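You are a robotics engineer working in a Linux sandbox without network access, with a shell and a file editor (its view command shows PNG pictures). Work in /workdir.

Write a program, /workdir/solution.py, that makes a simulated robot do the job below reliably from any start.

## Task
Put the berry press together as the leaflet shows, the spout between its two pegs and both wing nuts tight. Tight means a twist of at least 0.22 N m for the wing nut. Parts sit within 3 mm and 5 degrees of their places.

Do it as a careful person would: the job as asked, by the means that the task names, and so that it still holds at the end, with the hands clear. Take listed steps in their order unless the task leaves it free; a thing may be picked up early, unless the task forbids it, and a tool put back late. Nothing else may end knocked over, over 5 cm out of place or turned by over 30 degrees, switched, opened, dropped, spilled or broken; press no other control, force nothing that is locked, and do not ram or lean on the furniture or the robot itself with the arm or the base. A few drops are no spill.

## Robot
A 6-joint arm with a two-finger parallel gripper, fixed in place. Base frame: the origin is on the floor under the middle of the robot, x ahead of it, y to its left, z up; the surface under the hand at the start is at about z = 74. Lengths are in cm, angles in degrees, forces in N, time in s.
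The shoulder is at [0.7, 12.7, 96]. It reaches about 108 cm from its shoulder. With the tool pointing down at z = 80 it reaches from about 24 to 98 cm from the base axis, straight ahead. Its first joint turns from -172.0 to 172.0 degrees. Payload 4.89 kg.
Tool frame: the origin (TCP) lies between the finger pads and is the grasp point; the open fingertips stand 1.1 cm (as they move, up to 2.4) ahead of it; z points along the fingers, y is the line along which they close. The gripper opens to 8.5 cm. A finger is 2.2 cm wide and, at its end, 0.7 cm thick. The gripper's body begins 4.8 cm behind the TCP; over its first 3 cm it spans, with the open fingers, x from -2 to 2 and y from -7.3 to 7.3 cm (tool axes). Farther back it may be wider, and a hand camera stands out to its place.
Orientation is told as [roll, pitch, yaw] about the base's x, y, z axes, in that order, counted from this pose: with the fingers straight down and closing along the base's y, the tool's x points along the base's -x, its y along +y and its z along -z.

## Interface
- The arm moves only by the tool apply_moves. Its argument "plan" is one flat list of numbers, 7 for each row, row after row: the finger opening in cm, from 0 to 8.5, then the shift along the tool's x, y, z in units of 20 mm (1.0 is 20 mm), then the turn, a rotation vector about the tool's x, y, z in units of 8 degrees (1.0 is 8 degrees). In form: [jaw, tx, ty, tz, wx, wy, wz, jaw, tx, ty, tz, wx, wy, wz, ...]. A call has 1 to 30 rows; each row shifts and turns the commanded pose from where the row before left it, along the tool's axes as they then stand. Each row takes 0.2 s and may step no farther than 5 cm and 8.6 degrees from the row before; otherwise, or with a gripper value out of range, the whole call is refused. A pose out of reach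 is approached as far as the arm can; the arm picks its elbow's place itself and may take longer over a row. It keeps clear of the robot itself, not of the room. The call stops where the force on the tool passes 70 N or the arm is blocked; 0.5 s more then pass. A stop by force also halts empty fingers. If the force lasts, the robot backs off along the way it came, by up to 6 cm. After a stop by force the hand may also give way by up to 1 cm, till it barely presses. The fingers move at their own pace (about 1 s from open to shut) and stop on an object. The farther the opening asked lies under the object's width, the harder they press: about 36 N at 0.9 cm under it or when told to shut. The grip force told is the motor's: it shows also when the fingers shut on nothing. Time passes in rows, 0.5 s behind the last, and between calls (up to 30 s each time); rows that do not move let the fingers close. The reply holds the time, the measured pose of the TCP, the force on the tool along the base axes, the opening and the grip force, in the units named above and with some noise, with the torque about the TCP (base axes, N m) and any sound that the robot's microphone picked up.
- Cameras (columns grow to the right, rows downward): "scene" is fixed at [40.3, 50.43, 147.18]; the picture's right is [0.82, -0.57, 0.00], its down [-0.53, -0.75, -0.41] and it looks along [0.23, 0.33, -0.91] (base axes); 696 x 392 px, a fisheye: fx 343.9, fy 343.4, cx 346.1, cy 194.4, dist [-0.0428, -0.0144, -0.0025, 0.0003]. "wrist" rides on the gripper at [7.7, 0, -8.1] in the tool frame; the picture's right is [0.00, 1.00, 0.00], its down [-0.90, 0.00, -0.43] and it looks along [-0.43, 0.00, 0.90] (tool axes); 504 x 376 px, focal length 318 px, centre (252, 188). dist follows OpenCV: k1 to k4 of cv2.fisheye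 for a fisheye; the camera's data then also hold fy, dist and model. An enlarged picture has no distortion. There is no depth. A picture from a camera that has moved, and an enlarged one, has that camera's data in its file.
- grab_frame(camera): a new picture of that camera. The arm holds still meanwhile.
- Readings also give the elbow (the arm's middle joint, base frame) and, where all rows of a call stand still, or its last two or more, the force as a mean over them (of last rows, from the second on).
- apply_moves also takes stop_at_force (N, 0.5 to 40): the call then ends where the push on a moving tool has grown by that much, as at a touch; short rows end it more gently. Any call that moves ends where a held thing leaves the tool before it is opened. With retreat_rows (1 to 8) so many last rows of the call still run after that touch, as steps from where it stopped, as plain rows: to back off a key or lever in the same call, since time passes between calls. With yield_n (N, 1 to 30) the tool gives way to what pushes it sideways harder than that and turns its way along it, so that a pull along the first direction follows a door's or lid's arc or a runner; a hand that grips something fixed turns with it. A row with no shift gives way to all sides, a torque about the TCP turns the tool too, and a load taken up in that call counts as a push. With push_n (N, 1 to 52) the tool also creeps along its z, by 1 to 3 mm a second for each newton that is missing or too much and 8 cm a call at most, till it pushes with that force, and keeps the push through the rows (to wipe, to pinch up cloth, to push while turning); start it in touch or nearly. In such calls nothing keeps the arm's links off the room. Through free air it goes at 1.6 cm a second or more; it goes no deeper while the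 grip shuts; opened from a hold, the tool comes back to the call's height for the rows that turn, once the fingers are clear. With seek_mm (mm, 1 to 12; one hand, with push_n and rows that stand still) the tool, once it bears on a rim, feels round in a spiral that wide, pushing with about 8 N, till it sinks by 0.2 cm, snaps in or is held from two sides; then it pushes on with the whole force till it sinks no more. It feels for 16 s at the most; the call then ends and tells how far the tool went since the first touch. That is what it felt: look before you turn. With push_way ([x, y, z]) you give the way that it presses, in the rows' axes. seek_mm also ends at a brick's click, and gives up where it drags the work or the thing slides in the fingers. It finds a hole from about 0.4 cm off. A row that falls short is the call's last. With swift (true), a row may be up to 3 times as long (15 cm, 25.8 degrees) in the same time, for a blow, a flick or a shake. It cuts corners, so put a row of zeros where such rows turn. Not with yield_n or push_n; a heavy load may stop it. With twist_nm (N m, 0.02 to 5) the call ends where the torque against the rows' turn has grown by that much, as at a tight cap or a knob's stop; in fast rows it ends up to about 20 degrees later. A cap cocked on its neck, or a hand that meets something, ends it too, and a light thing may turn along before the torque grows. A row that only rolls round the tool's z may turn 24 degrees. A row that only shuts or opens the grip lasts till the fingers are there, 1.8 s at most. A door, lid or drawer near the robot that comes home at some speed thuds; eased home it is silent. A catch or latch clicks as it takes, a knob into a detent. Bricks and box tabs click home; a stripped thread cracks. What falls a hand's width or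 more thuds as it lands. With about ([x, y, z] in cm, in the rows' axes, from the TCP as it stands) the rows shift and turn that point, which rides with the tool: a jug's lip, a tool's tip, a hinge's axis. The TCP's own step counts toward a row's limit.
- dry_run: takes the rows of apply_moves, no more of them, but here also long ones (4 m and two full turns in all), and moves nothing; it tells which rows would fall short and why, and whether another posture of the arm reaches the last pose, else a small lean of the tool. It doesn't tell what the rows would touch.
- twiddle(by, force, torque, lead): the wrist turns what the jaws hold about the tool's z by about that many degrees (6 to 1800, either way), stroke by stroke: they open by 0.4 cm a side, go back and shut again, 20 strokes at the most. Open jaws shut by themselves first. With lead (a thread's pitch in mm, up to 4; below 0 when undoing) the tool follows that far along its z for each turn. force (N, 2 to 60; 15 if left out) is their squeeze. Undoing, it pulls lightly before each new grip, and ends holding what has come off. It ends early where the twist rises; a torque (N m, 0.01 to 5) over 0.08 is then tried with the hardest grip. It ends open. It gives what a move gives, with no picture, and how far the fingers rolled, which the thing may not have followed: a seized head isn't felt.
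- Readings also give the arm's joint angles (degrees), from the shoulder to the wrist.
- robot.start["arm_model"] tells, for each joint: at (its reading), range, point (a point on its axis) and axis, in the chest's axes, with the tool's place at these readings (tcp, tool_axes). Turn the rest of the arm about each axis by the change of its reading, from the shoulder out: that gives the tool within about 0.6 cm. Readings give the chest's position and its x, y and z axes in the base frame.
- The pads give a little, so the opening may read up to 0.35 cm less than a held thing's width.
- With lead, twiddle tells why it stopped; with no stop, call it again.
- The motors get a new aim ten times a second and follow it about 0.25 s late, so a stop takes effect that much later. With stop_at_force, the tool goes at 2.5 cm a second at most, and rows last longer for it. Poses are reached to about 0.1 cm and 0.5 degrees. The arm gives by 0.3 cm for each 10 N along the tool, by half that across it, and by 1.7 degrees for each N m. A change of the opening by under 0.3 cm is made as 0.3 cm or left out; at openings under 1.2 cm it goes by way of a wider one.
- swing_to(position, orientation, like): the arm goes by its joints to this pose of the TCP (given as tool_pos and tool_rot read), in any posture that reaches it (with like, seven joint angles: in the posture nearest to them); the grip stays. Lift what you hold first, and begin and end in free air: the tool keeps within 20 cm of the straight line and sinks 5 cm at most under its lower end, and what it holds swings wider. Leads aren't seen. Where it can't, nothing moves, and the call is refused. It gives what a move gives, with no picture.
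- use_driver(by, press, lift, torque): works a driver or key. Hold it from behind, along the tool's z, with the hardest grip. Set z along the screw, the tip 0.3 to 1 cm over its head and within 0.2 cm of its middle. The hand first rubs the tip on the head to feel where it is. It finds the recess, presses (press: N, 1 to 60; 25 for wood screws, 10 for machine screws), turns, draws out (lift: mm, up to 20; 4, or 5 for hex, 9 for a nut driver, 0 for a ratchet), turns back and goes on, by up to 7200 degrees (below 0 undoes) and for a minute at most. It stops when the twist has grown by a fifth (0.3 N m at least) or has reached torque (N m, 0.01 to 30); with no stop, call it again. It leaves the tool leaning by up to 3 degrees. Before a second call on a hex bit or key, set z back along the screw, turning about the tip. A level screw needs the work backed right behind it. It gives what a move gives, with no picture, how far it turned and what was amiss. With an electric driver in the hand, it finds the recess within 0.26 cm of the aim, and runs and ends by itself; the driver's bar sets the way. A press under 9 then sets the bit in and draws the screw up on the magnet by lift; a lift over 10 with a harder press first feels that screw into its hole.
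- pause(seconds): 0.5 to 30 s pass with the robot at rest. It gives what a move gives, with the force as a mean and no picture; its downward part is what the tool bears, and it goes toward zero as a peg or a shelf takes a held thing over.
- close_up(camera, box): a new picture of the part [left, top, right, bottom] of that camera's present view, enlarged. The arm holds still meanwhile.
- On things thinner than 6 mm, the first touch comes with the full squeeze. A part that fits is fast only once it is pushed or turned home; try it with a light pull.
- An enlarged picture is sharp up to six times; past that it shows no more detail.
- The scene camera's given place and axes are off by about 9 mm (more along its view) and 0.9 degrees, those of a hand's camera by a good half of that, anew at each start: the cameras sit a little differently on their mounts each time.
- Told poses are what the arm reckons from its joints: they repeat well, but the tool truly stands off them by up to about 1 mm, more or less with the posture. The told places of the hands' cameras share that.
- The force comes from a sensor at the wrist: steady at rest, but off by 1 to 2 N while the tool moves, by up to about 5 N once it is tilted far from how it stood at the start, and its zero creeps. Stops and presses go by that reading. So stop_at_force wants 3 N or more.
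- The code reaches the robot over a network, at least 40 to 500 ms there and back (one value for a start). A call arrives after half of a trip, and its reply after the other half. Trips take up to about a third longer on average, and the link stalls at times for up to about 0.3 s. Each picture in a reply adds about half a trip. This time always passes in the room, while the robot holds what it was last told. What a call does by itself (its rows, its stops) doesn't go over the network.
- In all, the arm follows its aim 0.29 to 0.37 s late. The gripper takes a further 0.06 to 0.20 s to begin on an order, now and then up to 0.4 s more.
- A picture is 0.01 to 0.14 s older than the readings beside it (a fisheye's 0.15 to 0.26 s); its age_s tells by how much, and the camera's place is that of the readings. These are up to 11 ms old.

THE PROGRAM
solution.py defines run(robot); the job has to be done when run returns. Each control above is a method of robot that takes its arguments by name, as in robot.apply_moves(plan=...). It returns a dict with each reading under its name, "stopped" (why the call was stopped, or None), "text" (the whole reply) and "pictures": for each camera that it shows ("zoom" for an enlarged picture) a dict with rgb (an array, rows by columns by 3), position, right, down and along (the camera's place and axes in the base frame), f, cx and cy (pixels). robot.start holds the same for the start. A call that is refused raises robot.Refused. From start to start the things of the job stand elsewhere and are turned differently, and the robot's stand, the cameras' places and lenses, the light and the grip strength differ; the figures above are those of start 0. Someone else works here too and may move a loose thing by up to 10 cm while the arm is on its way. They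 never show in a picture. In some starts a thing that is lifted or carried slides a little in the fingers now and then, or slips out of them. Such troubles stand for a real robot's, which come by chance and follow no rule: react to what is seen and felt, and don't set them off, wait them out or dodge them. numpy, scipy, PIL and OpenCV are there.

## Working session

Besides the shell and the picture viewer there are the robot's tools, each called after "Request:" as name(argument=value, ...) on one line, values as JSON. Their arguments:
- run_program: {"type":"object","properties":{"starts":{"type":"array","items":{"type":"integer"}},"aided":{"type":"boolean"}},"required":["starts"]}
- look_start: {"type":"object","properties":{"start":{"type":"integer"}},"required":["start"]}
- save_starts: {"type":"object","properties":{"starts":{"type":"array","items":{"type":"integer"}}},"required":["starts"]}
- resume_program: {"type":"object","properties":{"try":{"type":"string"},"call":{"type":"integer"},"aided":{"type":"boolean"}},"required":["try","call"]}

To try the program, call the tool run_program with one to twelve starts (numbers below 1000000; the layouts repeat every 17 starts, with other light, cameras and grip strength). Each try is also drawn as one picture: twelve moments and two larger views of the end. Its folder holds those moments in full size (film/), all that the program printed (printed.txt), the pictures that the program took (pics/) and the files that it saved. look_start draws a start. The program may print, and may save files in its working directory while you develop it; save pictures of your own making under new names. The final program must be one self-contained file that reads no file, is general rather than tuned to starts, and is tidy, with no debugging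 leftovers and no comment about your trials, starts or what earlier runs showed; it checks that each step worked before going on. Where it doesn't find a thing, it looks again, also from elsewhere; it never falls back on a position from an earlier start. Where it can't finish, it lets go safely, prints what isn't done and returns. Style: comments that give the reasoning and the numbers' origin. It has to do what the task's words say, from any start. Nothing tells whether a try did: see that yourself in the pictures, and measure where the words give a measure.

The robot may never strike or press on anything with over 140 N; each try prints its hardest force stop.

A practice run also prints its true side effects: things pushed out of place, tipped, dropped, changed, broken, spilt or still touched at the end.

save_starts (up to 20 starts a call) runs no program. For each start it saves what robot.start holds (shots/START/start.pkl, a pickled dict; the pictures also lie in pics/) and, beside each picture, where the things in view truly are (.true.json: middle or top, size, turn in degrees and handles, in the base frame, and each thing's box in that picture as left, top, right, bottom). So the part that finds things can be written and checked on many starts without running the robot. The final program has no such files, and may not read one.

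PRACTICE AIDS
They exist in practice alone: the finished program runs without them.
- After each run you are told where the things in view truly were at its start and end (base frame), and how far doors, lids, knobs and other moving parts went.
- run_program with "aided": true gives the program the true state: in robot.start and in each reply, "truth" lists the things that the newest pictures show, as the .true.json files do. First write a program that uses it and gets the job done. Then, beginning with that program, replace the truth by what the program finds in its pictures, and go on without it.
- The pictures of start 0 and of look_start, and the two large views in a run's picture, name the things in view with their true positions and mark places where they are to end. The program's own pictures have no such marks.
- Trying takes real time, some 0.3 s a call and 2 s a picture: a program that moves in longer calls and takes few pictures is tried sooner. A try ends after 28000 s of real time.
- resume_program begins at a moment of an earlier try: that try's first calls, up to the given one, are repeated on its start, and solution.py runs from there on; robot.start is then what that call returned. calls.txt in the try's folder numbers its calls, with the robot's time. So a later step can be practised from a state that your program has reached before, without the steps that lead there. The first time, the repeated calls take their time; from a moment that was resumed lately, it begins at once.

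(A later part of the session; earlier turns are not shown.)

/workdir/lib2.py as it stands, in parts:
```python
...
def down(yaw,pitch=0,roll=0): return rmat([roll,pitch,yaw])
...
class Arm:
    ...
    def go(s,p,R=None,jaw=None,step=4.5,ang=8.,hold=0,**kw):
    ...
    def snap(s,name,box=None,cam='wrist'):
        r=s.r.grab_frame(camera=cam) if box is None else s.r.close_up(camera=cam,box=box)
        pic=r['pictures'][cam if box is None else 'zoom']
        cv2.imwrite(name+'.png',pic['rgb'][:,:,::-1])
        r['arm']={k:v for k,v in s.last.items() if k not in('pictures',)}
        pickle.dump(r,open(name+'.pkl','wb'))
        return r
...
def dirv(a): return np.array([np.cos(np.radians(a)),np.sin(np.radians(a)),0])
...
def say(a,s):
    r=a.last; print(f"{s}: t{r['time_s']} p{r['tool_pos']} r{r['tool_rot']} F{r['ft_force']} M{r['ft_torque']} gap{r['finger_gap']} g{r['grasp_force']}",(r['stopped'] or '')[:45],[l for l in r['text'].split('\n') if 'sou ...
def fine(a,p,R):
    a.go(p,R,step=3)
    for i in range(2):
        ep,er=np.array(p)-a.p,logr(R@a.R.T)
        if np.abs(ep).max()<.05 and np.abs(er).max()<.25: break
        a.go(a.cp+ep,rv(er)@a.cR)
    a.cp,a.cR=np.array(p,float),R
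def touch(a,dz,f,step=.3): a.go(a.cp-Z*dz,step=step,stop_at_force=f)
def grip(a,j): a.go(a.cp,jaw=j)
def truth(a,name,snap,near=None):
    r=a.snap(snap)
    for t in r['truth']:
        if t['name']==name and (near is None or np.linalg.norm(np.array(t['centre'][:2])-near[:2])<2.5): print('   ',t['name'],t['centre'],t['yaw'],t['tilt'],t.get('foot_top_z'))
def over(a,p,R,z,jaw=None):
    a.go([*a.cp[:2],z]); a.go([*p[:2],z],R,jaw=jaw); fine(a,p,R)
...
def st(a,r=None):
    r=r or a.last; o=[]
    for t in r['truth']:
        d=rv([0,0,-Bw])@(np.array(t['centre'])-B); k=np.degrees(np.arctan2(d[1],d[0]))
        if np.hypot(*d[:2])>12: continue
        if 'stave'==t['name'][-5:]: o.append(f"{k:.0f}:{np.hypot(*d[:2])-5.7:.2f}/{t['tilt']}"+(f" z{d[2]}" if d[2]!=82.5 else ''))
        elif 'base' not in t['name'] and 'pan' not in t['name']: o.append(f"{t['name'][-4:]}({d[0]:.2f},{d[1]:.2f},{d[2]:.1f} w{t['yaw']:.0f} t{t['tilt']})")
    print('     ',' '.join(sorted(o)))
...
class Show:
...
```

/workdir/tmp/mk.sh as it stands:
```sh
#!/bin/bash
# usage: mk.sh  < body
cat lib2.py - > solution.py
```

```bash
cd /workdir; head -9 runs/026_start0/printed.txt
```

```text
open 90 8.16 0.0 p [-0.03  0.03 88.43] F [ 0.4 -0.1 -2.1] M [0.   0.01 0.  ] 
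      -0:0.09/0 -135:0.02/0 -45:0.01/0 -89:0.05/0 135:-0.01/0 179:0.03/0 45:0.08/0 89:0.01/0 hoop(-0.00,0.12,87.2 w-45 t1)
      -0:0.09/0 -135:0.02/1 -180:-0.04/1 -45:0.01/0 -89:0.05/0 135:-0.01/0 45:0.08/0 89:0.01/0 hoop(0.14,0.12,87.2 w-45 t0)
open 135 8.16 0.1 p [ 0.   -0.03 88.45] F [ 0.8 -0.6 -1.5] M [0.07 0.13 0.01] 
      -0:0.09/0 -135:0.02/0 -180:-0.04/0 -45:0.01/0 -89:0.05/0 135:-0.01/1 45:0.08/0 89:0.01/0 hoop(0.14,-0.16,87.2 w-46 t1)
      -0:0.09/0 -135:0.02/0 -180:-0.04/1 -45:0.01/0 -89:0.05/0 135:-0.11/1 45:0.08/0 89:0.01/0 hoop(0.21,-0.09,87.2 w-46 t0)
open 180 8.2 0.0 p [-0.   -0.02 88.42] F [ 0.2  0.1 -2. ] M [ 0.01  0.02 -0.01] 
      -0:0.09/0 -135:0.02/0 -180:-0.04/1 -45:0.01/0 -89:0.05/0 135:-0.01/1 45:0.08/0 89:0.01/0 hoop(0.21,-0.09,87.2 w-46 t0)
      -0:0.09/0 -135:0.02/0 -180:-0.04/1 -45:0.01/0 -89:0.05/0 135:-0.01/1 45:0.08/0 89:0.01/0 hoop(0.21,-0.09,87.2 w-46 t0)
```

```bash
cd /workdir; tail -1 runs/026_start0/calls.txt; tmp/mk.sh <<'E'
def run(robot):
    a=Arm(robot); a.jaw=0
    R=down(Bw+180)
    for k,R in ((180,down(Bw+180)),(0,down(Bw))):
        p=B+dirv(Bw+k)*5.9
        over(a,p+Z*91.5,R,99); show=Show(a)
        a.go(p+Z*89.6,step=.3,hold=2); show('press'); a.go(p+Z*92); show('up')
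    a.go(a.cp+Z*4); a.go(B+Z*95,down(Bw+90),jaw=6); fine(a,B+Z*92,a.cR); a.go(B+Z*88.4,step=1); show=Show(a)
    for dx in (0,-.15,-.3,-.45,-.6):
        a.go(B+Z*88.4+dirv(Bw)*dx)
        grip(a,8.2); show(f'open {dx} {a.last["finger_gap"]} {a.last["grasp_force"]}')
        grip(a,6); st(a)
E
```

```text
212 409.0 s grab_frame
```

Request:
resume_program(try="026_start0", call=212, aided=true)

```text
start 0: the program ran to its end; ended at 472 s after 36 calls; force stops 0; side effects: none; picture: runs/027_start0/film.png
truly, at the start (base frame, cm): juice pan middle [73.4, 20.1, 75.4], turned -43.0 degrees; press stave middle [22.8, 50.7, 80.3], turned 36.0 degrees; press stave middle [25.8, 46.7, 80.3], turned 36.0 degrees; press stave middle [28.8, 42.7, 80.3], turned 36.0 degrees; press stave middle [31.8, 38.6, 80.3], turned 36.0 degrees; press stave middle [28.3, 54.7, 80.3], turned 36.0 degrees; press stave middle [31.3, 50.7, 80.3], turned 36.0 degrees; press stave middle [34.2, 46.7, 80.3], turned 36.0 degrees; press stave middle [37.2, 42.7, 80.3], turned 36.0 degrees; basket hoop middle [52.4, 67.5, 75.1], turned -126.0 degrees; press ram middle [42.1, 84.0, 80.0], turned 45.0 degrees; press beam middle [92.5, 17.3, 75.1], turned 43.0 degrees; wing nut middle [64.5, -2.7, 75.2], turned 135.0 degrees; wing nut middle [90.7, 5.1, 75.2], turned 18.0 degrees; berry press base middle [58.7, 39.6, 84.8], turned -45.0 degrees; stave holder middle [30.0, 46.7, 75.4], turned -54.0 degrees
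truly, at the end (base frame, cm): juice pan middle [57.4, 38.3, 78.0], turned -45.0 degrees; press stave middle [54.7, 35.6, 82.5], turned -45.0 degrees; press stave middle [58.7, 34.0, 82.5], turned 0.0 degrees; press stave middle [64.4, 39.6, 82.5], turned -91.0 degrees; press stave middle [54.7, 43.7, 82.5], turned -135.0 degrees; press stave middle [53.0, 39.6, 82.5], turned 90.0 degrees; press stave middle [58.7, 45.4, 82.5], turned 180.0 degrees; press stave middle [62.7, 43.7, 82.5], turned -46.0 degrees; press stave middle [62.7, 35.6, 82.5], turned 45.0 degrees; basket hoop middle [58.7, 39.8, 87.2], turned -46.0 degrees; press ram middle [42.1, 84.0, 80.0], turned 45.0 degrees; press beam middle [92.5, 17.3, 75.1], turned 43.0 degrees; wing nut middle [90.7, 5.1, 75.2], turned 18.0 degrees; berry press base middle [58.7, 39.6, 84.8], turned -45.0 degrees; leaflet middle [84.8, 52.8, 87.3], turned -40.0 degrees; stave holder middle [30.0, 46.7, 75.4], turned -54.0 degrees
press p [-6.01  0.01 90.68] F [-3.6 -3.6 22.2] M [-0.18  0.02  0.02] 
      -0:0.09/0 -135:-0.08/1 -45:0.01/0 -90:-0.02/1 135:0.09/0 179:0.03/0 45:0.08/0 89:0.01/0 hoop(0.14,0.12,87.2 w-45 t0)
up p [-5.94  0.02 92.  ] F [-0.2  0.5  0.4] M [-0.07 -0.03 -0.03] 
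      -0:0.09/0 -135:-0.08/1 -45:0.01/0 -90:-0.02/1 135:-0.01/0 179:0.03/0 45:0.08/0 89:0.01/0 hoop(0.14,0.12,87.2 w-45 t0)
press p [ 6.01  0.06 90.68] F [ 1.1 -4.  21.7] M [-0.1  -0.01  0.08] 
      -0:0.09/1 -135:-0.08/1 -45:0.01/1 -89:-0.09/1 135:-0.01/0 179:-0.11/1 45:0.08/1 89:0.08/1 hoop(0.21,0.19,87.2 w-45 t1)
up p [ 5.87  0.01 91.97] F [-0.2  0.4 -0.7] M [-0.06 -0.04  0.  ] 
      -0:0.09/0 -135:-0.08/1 -180:-0.04/1 -45:0.01/0 -90:-0.02/1 135:-0.01/0 45:0.08/0 89:0.01/0 hoop(0.14,0.12,87.2 w-44 t0)
open 0 8.16 0.0 p [-0.03 -0.06 88.35] F [ 0.3  0.1 -1.5] M [-0.03  0.04  0.  ] 
      -0:0.09/0 -135:0.02/0 -45:0.01/0 -89:0.05/0 135:-0.01/0 179:0.03/0 45:0.08/0 90:-0.06/0 hoop(-0.00,0.12,87.2 w-45 t0)
      -0:0.09/0 -135:0.02/0 -45:0.01/0 -89:0.05/0 135:-0.01/0 179:0.03/0 45:0.08/0 90:-0.06/0 hoop(-0.00,0.12,87.2 w-45 t0)
open -0.15 8.16 0.1 p [-0.11 -0.06 88.39] F [-0.1  0.1 -0.4] M [-0.03  0.01  0.01] 
      -135:0.02/0 -45:0.01/0 -89:0.05/0 0:0.02/0 135:-0.01/0 179:0.03/0 45:0.08/0 91:0.01/0 hoop(-0.07,0.05,87.2 w-45 t0)
      -0:0.09/0 -135:0.02/0 -45:0.01/0 -90:-0.02/0 135:-0.01/0 179:0.03/0 45:0.08/0 90:-0.06/0 hoop(-0.00,0.12,87.2 w-45 t0)
open -0.3 8.2 0.0 p [-0.33 -0.08 88.32] F [-0.6  0.2 -1.6] M [-0.04 -0.08  0.  ] 
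      -0:-0.05/1 -135:0.02/0 -45:-0.09/1 -90:-0.02/1 135:-0.01/0 179:0.17/2 45:-0.02/0 91:0.01/1 z82.6 hoop(-0.29,0.12,87.3 w-46 t1)
      -135:0.02/0 -45:-0.09/1 -90:-0.02/1 0:0.02/0 135:-0.01/0 179:0.03/0 45:0.08/0 91:0.01/0 hoop(-0.15,0.12,87.2 w-46 t0)
open -0.45 8.2 0.0 p [-0.39 -0.07 88.37] F [-0.1  0.2 -2. ] M [-0.04 -0.05 -0.01] 
      -135:0.02/0 -45:-0.09/2 -90:-0.02/1 0:-0.12/1 135:0.09/0 179:0.17/2 45:-0.02/0 91:-0.06/1 z82.6 hoop(-0.36,0.19,87.3 w-46 t1)
      -135:0.02/0 -45:-0.09/1 -90:-0.02/1 0:0.02/0 135:0.09/0 179:0.03/1 45:-0.02/0 91:0.01/0 hoop(-0.15,0.12,87.2 w-46 t0)
open -0.6 8.2 0.1 p [-0.58 -0.   88.37] F [ 0.   0.3 -1.2] M [-0.02  0.01 -0.02] 
      -0:-0.19/2 -135:0.02/0 -45:-0.19/2 -90:-0.02/1 135:0.09/0 179:0.17/3 45:-0.02/1 92:0.01/2 z82.8 hoop(-0.50,0.19,87.4 w-46 t2)
      -0:-0.05/0 -135:0.02/0 -45:-0.09/1 -90:-0.02/1 135:0.09/0 179:0.03/1 45:-0.02/0 91:0.01/0 hoop(-0.15,0.12,87.2 w-46 t0)
```

```bash
cd /workdir; head -9 runs/027_start0/printed.txt
```

```text
press p [-6.01  0.01 90.68] F [-3.6 -3.6 22.2] M [-0.18  0.02  0.02] 
      -0:0.09/0 -135:-0.08/1 -45:0.01/0 -90:-0.02/1 135:0.09/0 179:0.03/0 45:0.08/0 89:0.01/0 hoop(0.14,0.12,87.2 w-45 t0)
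up p [-5.94  0.02 92.  ] F [-0.2  0.5  0.4] M [-0.07 -0.03 -0.03] 
      -0:0.09/0 -135:-0.08/1 -45:0.01/0 -90:-0.02/1 135:-0.01/0 179:0.03/0 45:0.08/0 89:0.01/0 hoop(0.14,0.12,87.2 w-45 t0)
press p [ 6.01  0.06 90.68] F [ 1.1 -4.  21.7] M [-0.1  -0.01  0.08] 
      -0:0.09/1 -135:-0.08/1 -45:0.01/1 -89:-0.09/1 135:-0.01/0 179:-0.11/1 45:0.08/1 89:0.08/1 hoop(0.21,0.19,87.2 w-45 t1)
up p [ 5.87  0.01 91.97] F [-0.2  0.4 -0.7] M [-0.06 -0.04  0.  ] 
      -0:0.09/0 -135:-0.08/1 -180:-0.04/1 -45:0.01/0 -90:-0.02/1 135:-0.01/0 45:0.08/0 89:0.01/0 hoop(0.14,0.12,87.2 w-44 t0)
open 0 8.16 0.0 p [-0.03 -0.06 88.35] F [ 0.3  0.1 -1.5] M [-0.03  0.04  0.  ] 
```

```bash
cd /workdir
tail -1 runs/027_start0/calls.txt; tmp/mk.sh <<'E'
def run(robot):
    a=Arm(robot); a.jaw=6
    a.go(a.cp+Z*12)
    M=np.array([42.16,83.98,0]); m=dirv(65)
    R=down(65)
    a.go(M-m*12+Z*102,R,jaw=5.5); a.go(M+Z*90); fine(a,M+Z*85.7,R); grip(a,0); say(a,'ram')
    a.go(a.cp+Z*3,step=1); a.go(M-m*14+Z*97); a.go(M-m*20+Z*108); truth(a,'press ram','r0')
    over(a,B+Z*101.5,down(Bw+90),108); st(a,a.snap('r1')); show=Show(a)
    touch(a,12,6,.5); show('ram down'); grip(a,4.5); a.go(a.cp+Z*6); st(a,a.snap('r2'))
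    M=np.array([92.538,17.272,0]); w=42.78
    R=down(w); p=M+dirv(w)*-4
    a.go([*a.cp[:2],108]); a.go([80,15,104],R,jaw=5.5); a.go(p+Z*82); fine(a,p+Z*76.7,R); grip(a,0); say(a,'beam')
    a.go(a.cp+Z*3,step=1,hold=3); a.go([78,12,102],step=3); truth(a,'press beam','b0')
    R=down(Bw); p=B+dirv(Bw)*-4
    a.go(p+Z*104,R); fine(a,p+Z*99.2,R); st(a,a.snap('b1')); show=Show(a)
    touch(a,1.8,5,.2); show('beam touch');a.snap('b2')
    touch(a,5,8,.4); show('beam down');a.snap('b3')
E
```

```text
248 471.9 s apply_moves
```

Request:
resume_program(try="027_start0", call=248, aided=true)

```text
start 0: the program ran to its end; ended at 536 s after 39 calls; force stops 0; side effects: none; picture: runs/028_start0/film.png
truly, at the start (base frame, cm): juice pan middle [73.4, 20.1, 75.4], turned -43.0 degrees; press stave middle [22.8, 50.7, 80.3], turned 36.0 degrees; press stave middle [25.8, 46.7, 80.3], turned 36.0 degrees; press stave middle [28.8, 42.7, 80.3], turned 36.0 degrees; press stave middle [31.8, 38.6, 80.3], turned 36.0 degrees; press stave middle [28.3, 54.7, 80.3], turned 36.0 degrees; press stave middle [31.3, 50.7, 80.3], turned 36.0 degrees; press stave middle [34.2, 46.7, 80.3], turned 36.0 degrees; press stave middle [37.2, 42.7, 80.3], turned 36.0 degrees; basket hoop middle [52.4, 67.5, 75.1], turned -126.0 degrees; press ram middle [42.1, 84.0, 80.0], turned 45.0 degrees; press beam middle [92.5, 17.3, 75.1], turned 43.0 degrees; wing nut middle [64.5, -2.7, 75.2], turned 135.0 degrees; wing nut middle [90.7, 5.1, 75.2], turned 18.0 degrees; berry press base middle [58.7, 39.6, 84.8], turned -45.0 degrees; stave holder middle [30.0, 46.7, 75.4], turned -54.0 degrees
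truly, at the end (base frame, cm): juice pan middle [57.4, 38.3, 78.0], turned -45.0 degrees; press stave middle [54.7, 35.6, 82.5], turned -45.0 degrees; press stave middle [58.7, 34.0, 82.5], turned 0.0 degrees; press stave middle [64.4, 39.6, 82.5], turned -91.0 degrees; press stave middle [54.7, 43.7, 82.5], turned -135.0 degrees; press stave middle [53.0, 39.6, 82.5], turned 90.0 degrees; press stave middle [58.7, 45.4, 82.5], turned 180.0 degrees; press stave middle [62.7, 43.7, 82.5], turned -46.0 degrees; basket hoop middle [58.7, 39.8, 87.2], turned -46.0 degrees; press ram middle [58.7, 39.6, 84.8], turned 24.0 degrees; press beam middle [90.0, 16.5, 75.1], turned 39.0 degrees; wing nut middle [90.7, 5.1, 75.2], turned 18.0 degrees; berry press base middle [58.7, 39.6, 84.8], turned -45.0 degrees; stave holder middle [30.0, 46.7, 75.4], turned -54.0 degrees; leaflet middle [84.8, 52.8, 87.3], turned -40.0 degrees
out of reach, approached as far as the arm can: row 4 (row 4: joint 3 at its end (1 is at the shoulder); short by 1.0 cm and 0.0 degrees)
ram: t483.8 p[42.16, 84.02, 85.73] r[0.1, -0.1, 64.8] F[-0.2, -0.8, 0.9] M[0.08, 0.12, 0.04] gap3.21 g35.8  
out of reach, approached as far as the arm can: row 3 (row 3: joint 3 at its end (1 is at the shoulder); short by 1.1 cm and 0.0 degrees)
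    press ram [33.7, 65.8, 102.3] 45.0 0 [96.3, 108.3]
       ram(0.07,-0.09,95.7 w24 t0) -0:-0.05/0 -135:0.02/0 -45:-0.09/1 179:0.03/1 45:-0.02/0 91:0.01/0 hoop(-0.15,0.12,87.2 w-46 t0)
ram down p [-0.02  0.02 90.51] F [0.9 0.6 0.7] M [-0.02  0.06  0.  ] 
       ram(-0.00,-0.02,84.8 w24 t0) -0:-0.05/0 -135:0.02/0 -45:-0.09/1 179:0.03/1 45:-0.02/0 91:0.01/0 hoop(-0.15,0.12,87.2 w-46 t0)
       ram(-0.00,-0.02,84.8 w24 t0) -0:-0.05/0 -135:0.02/0 -45:-0.09/1 -90:-0.02/1 135:0.09/0 179:0.03/1 45:-0.02/0 91:0.01/0 hoop(-0.15,0.12,87.2 w-46 t0)
beam: t517.2 p[89.59, 14.57, 76.67] r[0.1, 0.1, 42.9] F[0.3, -0.6, 0.6] M[-0.05, 0.21, 0.02] gap3.6 g36.1  
    press beam [90.0, 16.5, 75.1] 39.0 0 [74.0, 76.2]
       ram(-0.00,-0.02,84.8 w24 t0) -0:-0.05/0 -135:0.02/0 -45:-0.09/1 -90:-0.02/1 135:0.09/0 179:0.03/1 45:-0.02/0 91:0.01/0 hoop(-0.15,0.12,87.2 w-46 t0)
beam touch p [-3.9  -0.02 97.43] F [-0.  -0.3  0.1] M [0.06 0.01 0.01] 
       ram(-0.00,-0.02,84.8 w24 t0) -0:-0.05/0 -135:0.02/0 -45:-0.09/1 -90:-0.02/1 135:0.09/0 179:0.03/1 45:-0.02/0 91:0.01/0 hoop(-0.15,0.12,87.2 w-46 t0)
beam down p [-3.92 -0.   92.55] F [ 0.1 -0.1 -0.1] M [0.06 0.04 0.02] 
       ram(-0.00,-0.02,84.8 w24 t0) -0:-0.05/0 -135:0.02/0 -45:-0.09/1 -90:-0.02/1 135:0.09/0 179:0.03/1 45:-0.02/0 91:0.01/0 hoop(-0.15,0.12,87.2 w-46 t0)
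```

```bash
cd /workdir; sed -n '268,290p' runs/028_start0/calls.txt | cut -c1-200;  tmp/mk.sh <<'E'
def run(robot):
    a=Arm(robot); a.jaw=5.5
    M=np.array([92.538,17.272,0]); w=42.78
    R=down(w); p=M+dirv(w)*-4
    a.go(p+Z*82,R); fine(a,p+Z*76.7,R); grip(a,0); say(a,'beam')
    for i in range(6):
        a.go(a.cp+Z*1,step=1,hold=3); say(a,'up'); truth(a,'press beam','b0')
    a.go([78,12,102],step=3); say(a,'up');truth(a,'press beam','b0')
E
```

```text
268 505.9 s apply_moves
269 507.3 s apply_moves
270 507.5 s grab_frame
271 509.2 s apply_moves
272 511.8 s apply_moves
273 514.0 s apply_moves
274 515.5 s apply_moves
275 517.2 s apply_moves
276 519.4 s apply_moves
277 521.2 s apply_moves
278 521.5 s grab_frame
279 524.8 s apply_moves
280 526.2 s apply_moves
281 527.3 s apply_moves
282 527.6 s grab_frame
283 529.0 s pause
284 531.8 s apply_moves
285 532.0 s grab_frame
286 535.8 s apply_moves
287 536.0 s grab_frame
```

Request:
resume_program(try="028_start0", call=273, aided=true)

```text
start 0: the program ran to its end; ended at 536 s after 18 calls; force stops 0; side effects: bp beam is still touched; picture: runs/029_start0/film.png
truly, at the start (base frame, cm): juice pan middle [73.4, 20.1, 75.4], turned -43.0 degrees; press stave middle [22.8, 50.7, 80.3], turned 36.0 degrees; press stave middle [25.8, 46.7, 80.3], turned 36.0 degrees; press stave middle [28.8, 42.7, 80.3], turned 36.0 degrees; press stave middle [31.8, 38.6, 80.3], turned 36.0 degrees; press stave middle [28.3, 54.7, 80.3], turned 36.0 degrees; press stave middle [31.3, 50.7, 80.3], turned 36.0 degrees; press stave middle [34.2, 46.7, 80.3], turned 36.0 degrees; press stave middle [37.2, 42.7, 80.3], turned 36.0 degrees; basket hoop middle [52.4, 67.5, 75.1], turned -126.0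 degrees; press ram middle [42.1, 84.0, 80.0], turned 45.0 degrees; press beam middle [92.5, 17.3, 75.1], turned 43.0 degrees; wing nut middle [64.5, -2.7, 75.2], turned 135.0 degrees; wing nut middle [90.7, 5.1, 75.2], turned 18.0 degrees; berry press base middle [58.7, 39.6, 84.8], turned -45.0 degrees; stave holder middle [30.0, 46.7, 75.4], turned -54.0 degrees
truly, at the end (base frame, cm): juice pan middle [57.4, 38.3, 78.0], turned -45.0 degrees; press stave middle [58.7, 34.0, 82.5], turned 0.0 degrees; press stave middle [64.4, 39.6, 82.5], turned -91.0 degrees; press stave middle [54.7, 43.7, 82.5], turned -135.0 degrees; press stave middle [53.0, 39.6, 82.5], turned 90.0 degrees; press stave middle [62.7, 43.7, 82.5], turned -46.0 degrees; press stave middle [62.7, 35.6, 82.5], turned 45.0 degrees; basket hoop middle [58.7, 39.8, 87.2], turned -46.0 degrees; press ram middle [58.7, 39.6, 84.8], turned 24.0 degrees; press beam middle [81.0, 14.7, 100.4], turned 43.0 degrees; wing nut middle [64.5, -2.7, 75.2], turned 135.0 degrees; wing nut middle [90.7, 5.1, 75.2], turned 18.0 degrees; berry press base middle [58.7, 39.6, 84.8], turned -45.0 degrees
beam: t519.6 p[89.61, 14.57, 76.64] r[0.1, 0.1, 42.9] F[-0.1, -0.6, 0.0] M[0.16, -0.18, -0.02] gap3.6 g35.7  
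up: t521.4 p[89.61, 14.56, 77.59] r[0.1, 0.2, 42.9] F[0.3, -0.4, -2.2] M[0.02, 0.07, -0.01] gap3.6 g35.9  
    press beam [92.5, 17.3, 76.1] 43.0 0 [74.9, 77.2]
up: t523.6 p[89.61, 14.56, 78.58] r[0.1, 0.2, 42.9] F[0.1, -0.4, -2.0] M[0.02, 0.06, 0.0] gap3.6 g35.6  
    press beam [92.5, 17.3, 77.0] 43.0 0 [75.9, 78.2]
up: t525.8 p[89.59, 14.56, 79.63] r[0.1, 0.2, 42.9] F[0.0, -0.7, -2.3] M[0.06, 0.03, -0.01] gap3.6 g36.0  
    press beam [92.5, 17.3, 78.1] 43.0 0 [77.0, 79.2]
up: t528.0 p[89.61, 14.54, 80.59] r[0.1, 0.2, 42.9] F[0.7, -0.5, -2.1] M[0.03, 0.11, -0.01] gap3.6 g35.8  
    press beam [92.5, 17.3, 79.1] 43.0 0 [77.9, 80.2]
up: t530.1 p[89.57, 14.56, 81.64] r[0.1, 0.2, 42.9] F[0.0, -0.4, -2.1] M[0.02, 0.04, 0.0] gap3.6 g36.1  
    press beam [92.5, 17.3, 80.1] 43.0 0 [79.0, 81.2]
up: t532.2 p[89.56, 14.55, 82.58] r[0.2, 0.2, 42.9] F[0.4, -0.6, -1.9] M[0.06, 0.1, -0.01] gap3.6 g36.2  
    press beam [92.5, 17.3, 81.0] 43.0 0 [79.9, 82.2]
up: t535.2 p[78.07, 12.01, 101.9] r[0.1, 0.2, 42.9] F[0.9, -0.7, -2.3] M[0.06, 0.18, 0.0] gap3.6 g36.1  
    press beam [81.0, 14.7, 100.4] 43.0 0 [99.3, 101.5]
```

```bash
cd /workdir && ls && cat lib2.py && cat tmp/mk.sh && tail -5 runs/029*/calls.txt
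```

```text
lib0.py
lib1.py
lib2.py
pics
runs
shots
solution.py
start0
tmp
import numpy as np, cv2, pickle
from scipy.spatial.transform import Rotation as Rot
R0=np.diag([-1.,1.,-1.])
def rv(v): return Rot.from_rotvec(np.asarray(v,float),degrees=True).as_matrix()
def logr(R): return Rot.from_matrix(R).as_rotvec(degrees=True)
def rmat(rpy): return Rot.from_euler('xyz',rpy,degrees=True).as_matrix()@R0
def down(yaw,pitch=0,roll=0): return rmat([roll,pitch,yaw])
def wrap(a,p=360.): return (a+p/2)%p-p/2
def split(R):
    z=R[:,2]; ax=np.cross([0,0,-1.],z); s=np.linalg.norm(ax)
    t=ax/s*np.degrees(np.arctan2(s,-z[2])) if s>1e-9 else np.zeros(3)
    M=rv(-t)@R@R0
    return t,np.degrees(np.arctan2(M[1,0],M[0,0]))
def join(t,yaw): return rv(t)@rv([0,0,yaw])@R0
class Arm:
    def __init__(s,robot):
        s.r=robot; s.last=robot.start; s.jaw=8.5; s.sync(); s.k=0
    def sync(s): s.cp,s.cR=s.p,s.R
    @property
    def p(s): return np.array(s.last['tool_pos'],float)
    @property
    def R(s): return rmat(s.last['tool_rot'])
    def bearing(s,p,R):
        w=p-R[:,2]*24; d=w[:2]-[6,0]
        return np.degrees(np.arctan2(d[1],d[0])-np.arcsin(min(1,13.7/np.linalg.norm(d))))
    def path(s,p1,R1,step=4.5,ang=8.):
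        p0,Ra=s.cp,s.cR
        t0,y0=split(Ra); t1,y1=split(R1)
        q=s.last['joint angles']; y0=q[0]-q[6]+wrap(y0-q[0]+q[6])
        b=s.bearing(p1,R1); y1=b+wrap(y1-b)
        n=int(max(1,np.ceil(np.linalg.norm(p1-p0)/step),np.ceil(np.hypot(np.linalg.norm(t1-t0),y1-y0)/ang)))
        return [(p0+(p1-p0)*u,join(t0+(t1-t0)*u,y0+(y1-y0)*u)) for u in np.arange(1,n+1)/n]
    def rows(s,path):
        p,R=s.cp,s.cR; out=[]
        for p1,R1 in path:
            out+=[s.jaw,*(R.T@(p1-p)/2),*(logr(R.T@R1)/8)]; p,R=p1,R1
        return [float(v) for v in out]
    def go(s,p,R=None,jaw=None,step=4.5,ang=8.,hold=0,**kw):
        if jaw is not None: s.jaw=jaw
        path=s.path(np.array(p,float),s.cR if R is None else R,step,ang)
        path+=[path[-1]]*hold
        for i in range(0,len(path),30):
            s.last=s.r.apply_moves(plan=s.rows(path[i:i+30]),**kw)
            s.cp,s.cR=path[i:i+30][-1]
            if s.last['stopped'] or 'out of reach' in s.last['text']:
                [print(l) for l in s.last['text'].split('\n') if 'reach' in l]; s.sync(); return False
        return True
    def err(s): return np.round(s.p-s.cp,2),np.round(logr(s.R@s.cR.T),2)
    def snap(s,name,box=None,cam='wrist'):
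        r=s.r.grab_frame(camera=cam) if box is None else s.r.close_up(camera=cam,box=box)
        pic=r['pictures'][cam if box is None else 'zoom']
        cv2.imwrite(name+'.png',pic['rgb'][:,:,::-1])
        r['arm']={k:v for k,v in s.last.items() if k not in('pictures',)}
        pickle.dump(r,open(name+'.pkl','wb'))
        return r
def campose(target,dist,R,up=0):
    along=R@rv([0,up,0])@np.array([-0.43,0,0.903])
    c=np.array(target)-along*dist
    return c-R@np.array([7.7,0,-8.1]),R
def proj(pic,P):
    d=np.array(P,float)-pic['position']
    z=d@pic['along']
    return np.array([pic['cx']+pic['f']*(d@pic['right'])/z,pic['cy']+pic['f']*(d@pic['down'])/z])
def zoom(a,name,pic,t,rad):
    u=proj(pic,t); w=rad*318/np.linalg.norm(np.array(t)-pic['position'])
    a.snap(name,[int(np.clip(u[0]-w,0,480)),int(np.clip(u[1]-w*.75,0,350)),int(np.clip(u[0]+w,20,504)),int(np.clip(u[1]+w*.75,20,376))])
def dirv(a): return np.array([np.cos(np.radians(a)),np.sin(np.radians(a)),0])
Z=np.array([0,0,1.])
def say(a,s):
    r=a.last; print(f"{s}: t{r['time_s']} p{r['tool_pos']} r{r['tool_rot']} F{r['ft_force']} M{r['ft_torque']} gap{r['finger_gap']} g{r['grasp_force']}",(r['stopped'] or '')[:45],[l for l in r['text'].split('\n') if 'sound' in l or 'hear' in l] or '')
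def fine(a,p,R):
    a.go(p,R,step=3)
    for i in range(2):
        ep,er=np.array(p)-a.p,logr(R@a.R.T)
        if np.abs(ep).max()<.05 and np.abs(er).max()<.25: break
        a.go(a.cp+ep,rv(er)@a.cR)
    a.cp,a.cR=np.array(p,float),R
def touch(a,dz,f,step=.3): a.go(a.cp-Z*dz,step=step,stop_at_force=f)
def grip(a,j): a.go(a.cp,jaw=j)
def truth(a,name,snap,near=None):
    r=a.snap(snap)
    for t in r['truth']:
        if t['name']==name and (near is None or np.linalg.norm(np.array(t['centre'][:2])-near[:2])<2.5): print('   ',t['name'],t['centre'],t['yaw'],t['tilt'],t.get('foot_top_z'))
def over(a,p,R,z,jaw=None):
    a.go([*a.cp[:2],z]); a.go([*p[:2],z],R,jaw=jaw); fine(a,p,R)
B=np.array([58.717,39.611,0]);Bw=-44.93
def st(a,r=None):
    r=r or a.last; o=[]
    for t in r['truth']:
        d=rv([0,0,-Bw])@(np.array(t['centre'])-B); k=np.degrees(np.arctan2(d[1],d[0]))
        if np.hypot(*d[:2])>12: continue
        if 'stave'==t['name'][-5:]: o.append(f"{k:.0f}:{np.hypot(*d[:2])-5.7:.2f}/{t['tilt']}"+(f" z{d[2]}" if d[2]!=82.5 else ''))
        elif 'base' not in t['name'] and 'pan' not in t['name']: o.append(f"{t['name'][-4:]}({d[0]:.2f},{d[1]:.2f},{d[2]:.1f} w{t['yaw']:.0f} t{t['tilt']})")
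    print('     ',' '.join(sorted(o)))
W=rv([0,0,-Bw])
class Show:
    def __init__(s,a):
        s.a=a; r=a.r.pause(seconds=.5); s.F0=np.array(r['ft_force']); s.M0=np.array(r['ft_torque'])
    def __call__(s,t):
        a=s.a; np.set_printoptions(suppress=True)
        print(t,'p',np.round(W@(a.p-B),2),'F',np.round(W@(a.last['ft_force']-s.F0),1),'M',np.round(W@(a.last['ft_torque']-s.M0),2),[l for l in a.last['text'].split('\n') if 'click' in l or 'sound' in l or 'heard' in l] or ''); st(a)
#!/bin/bash
# usage: mk.sh  < body
cat lib2.py - > solution.py
287 530.4 s grab_frame
288 532.2 s apply_moves
289 532.5 s grab_frame
290 535.2 s apply_moves
291 535.5 s grab_frame
```

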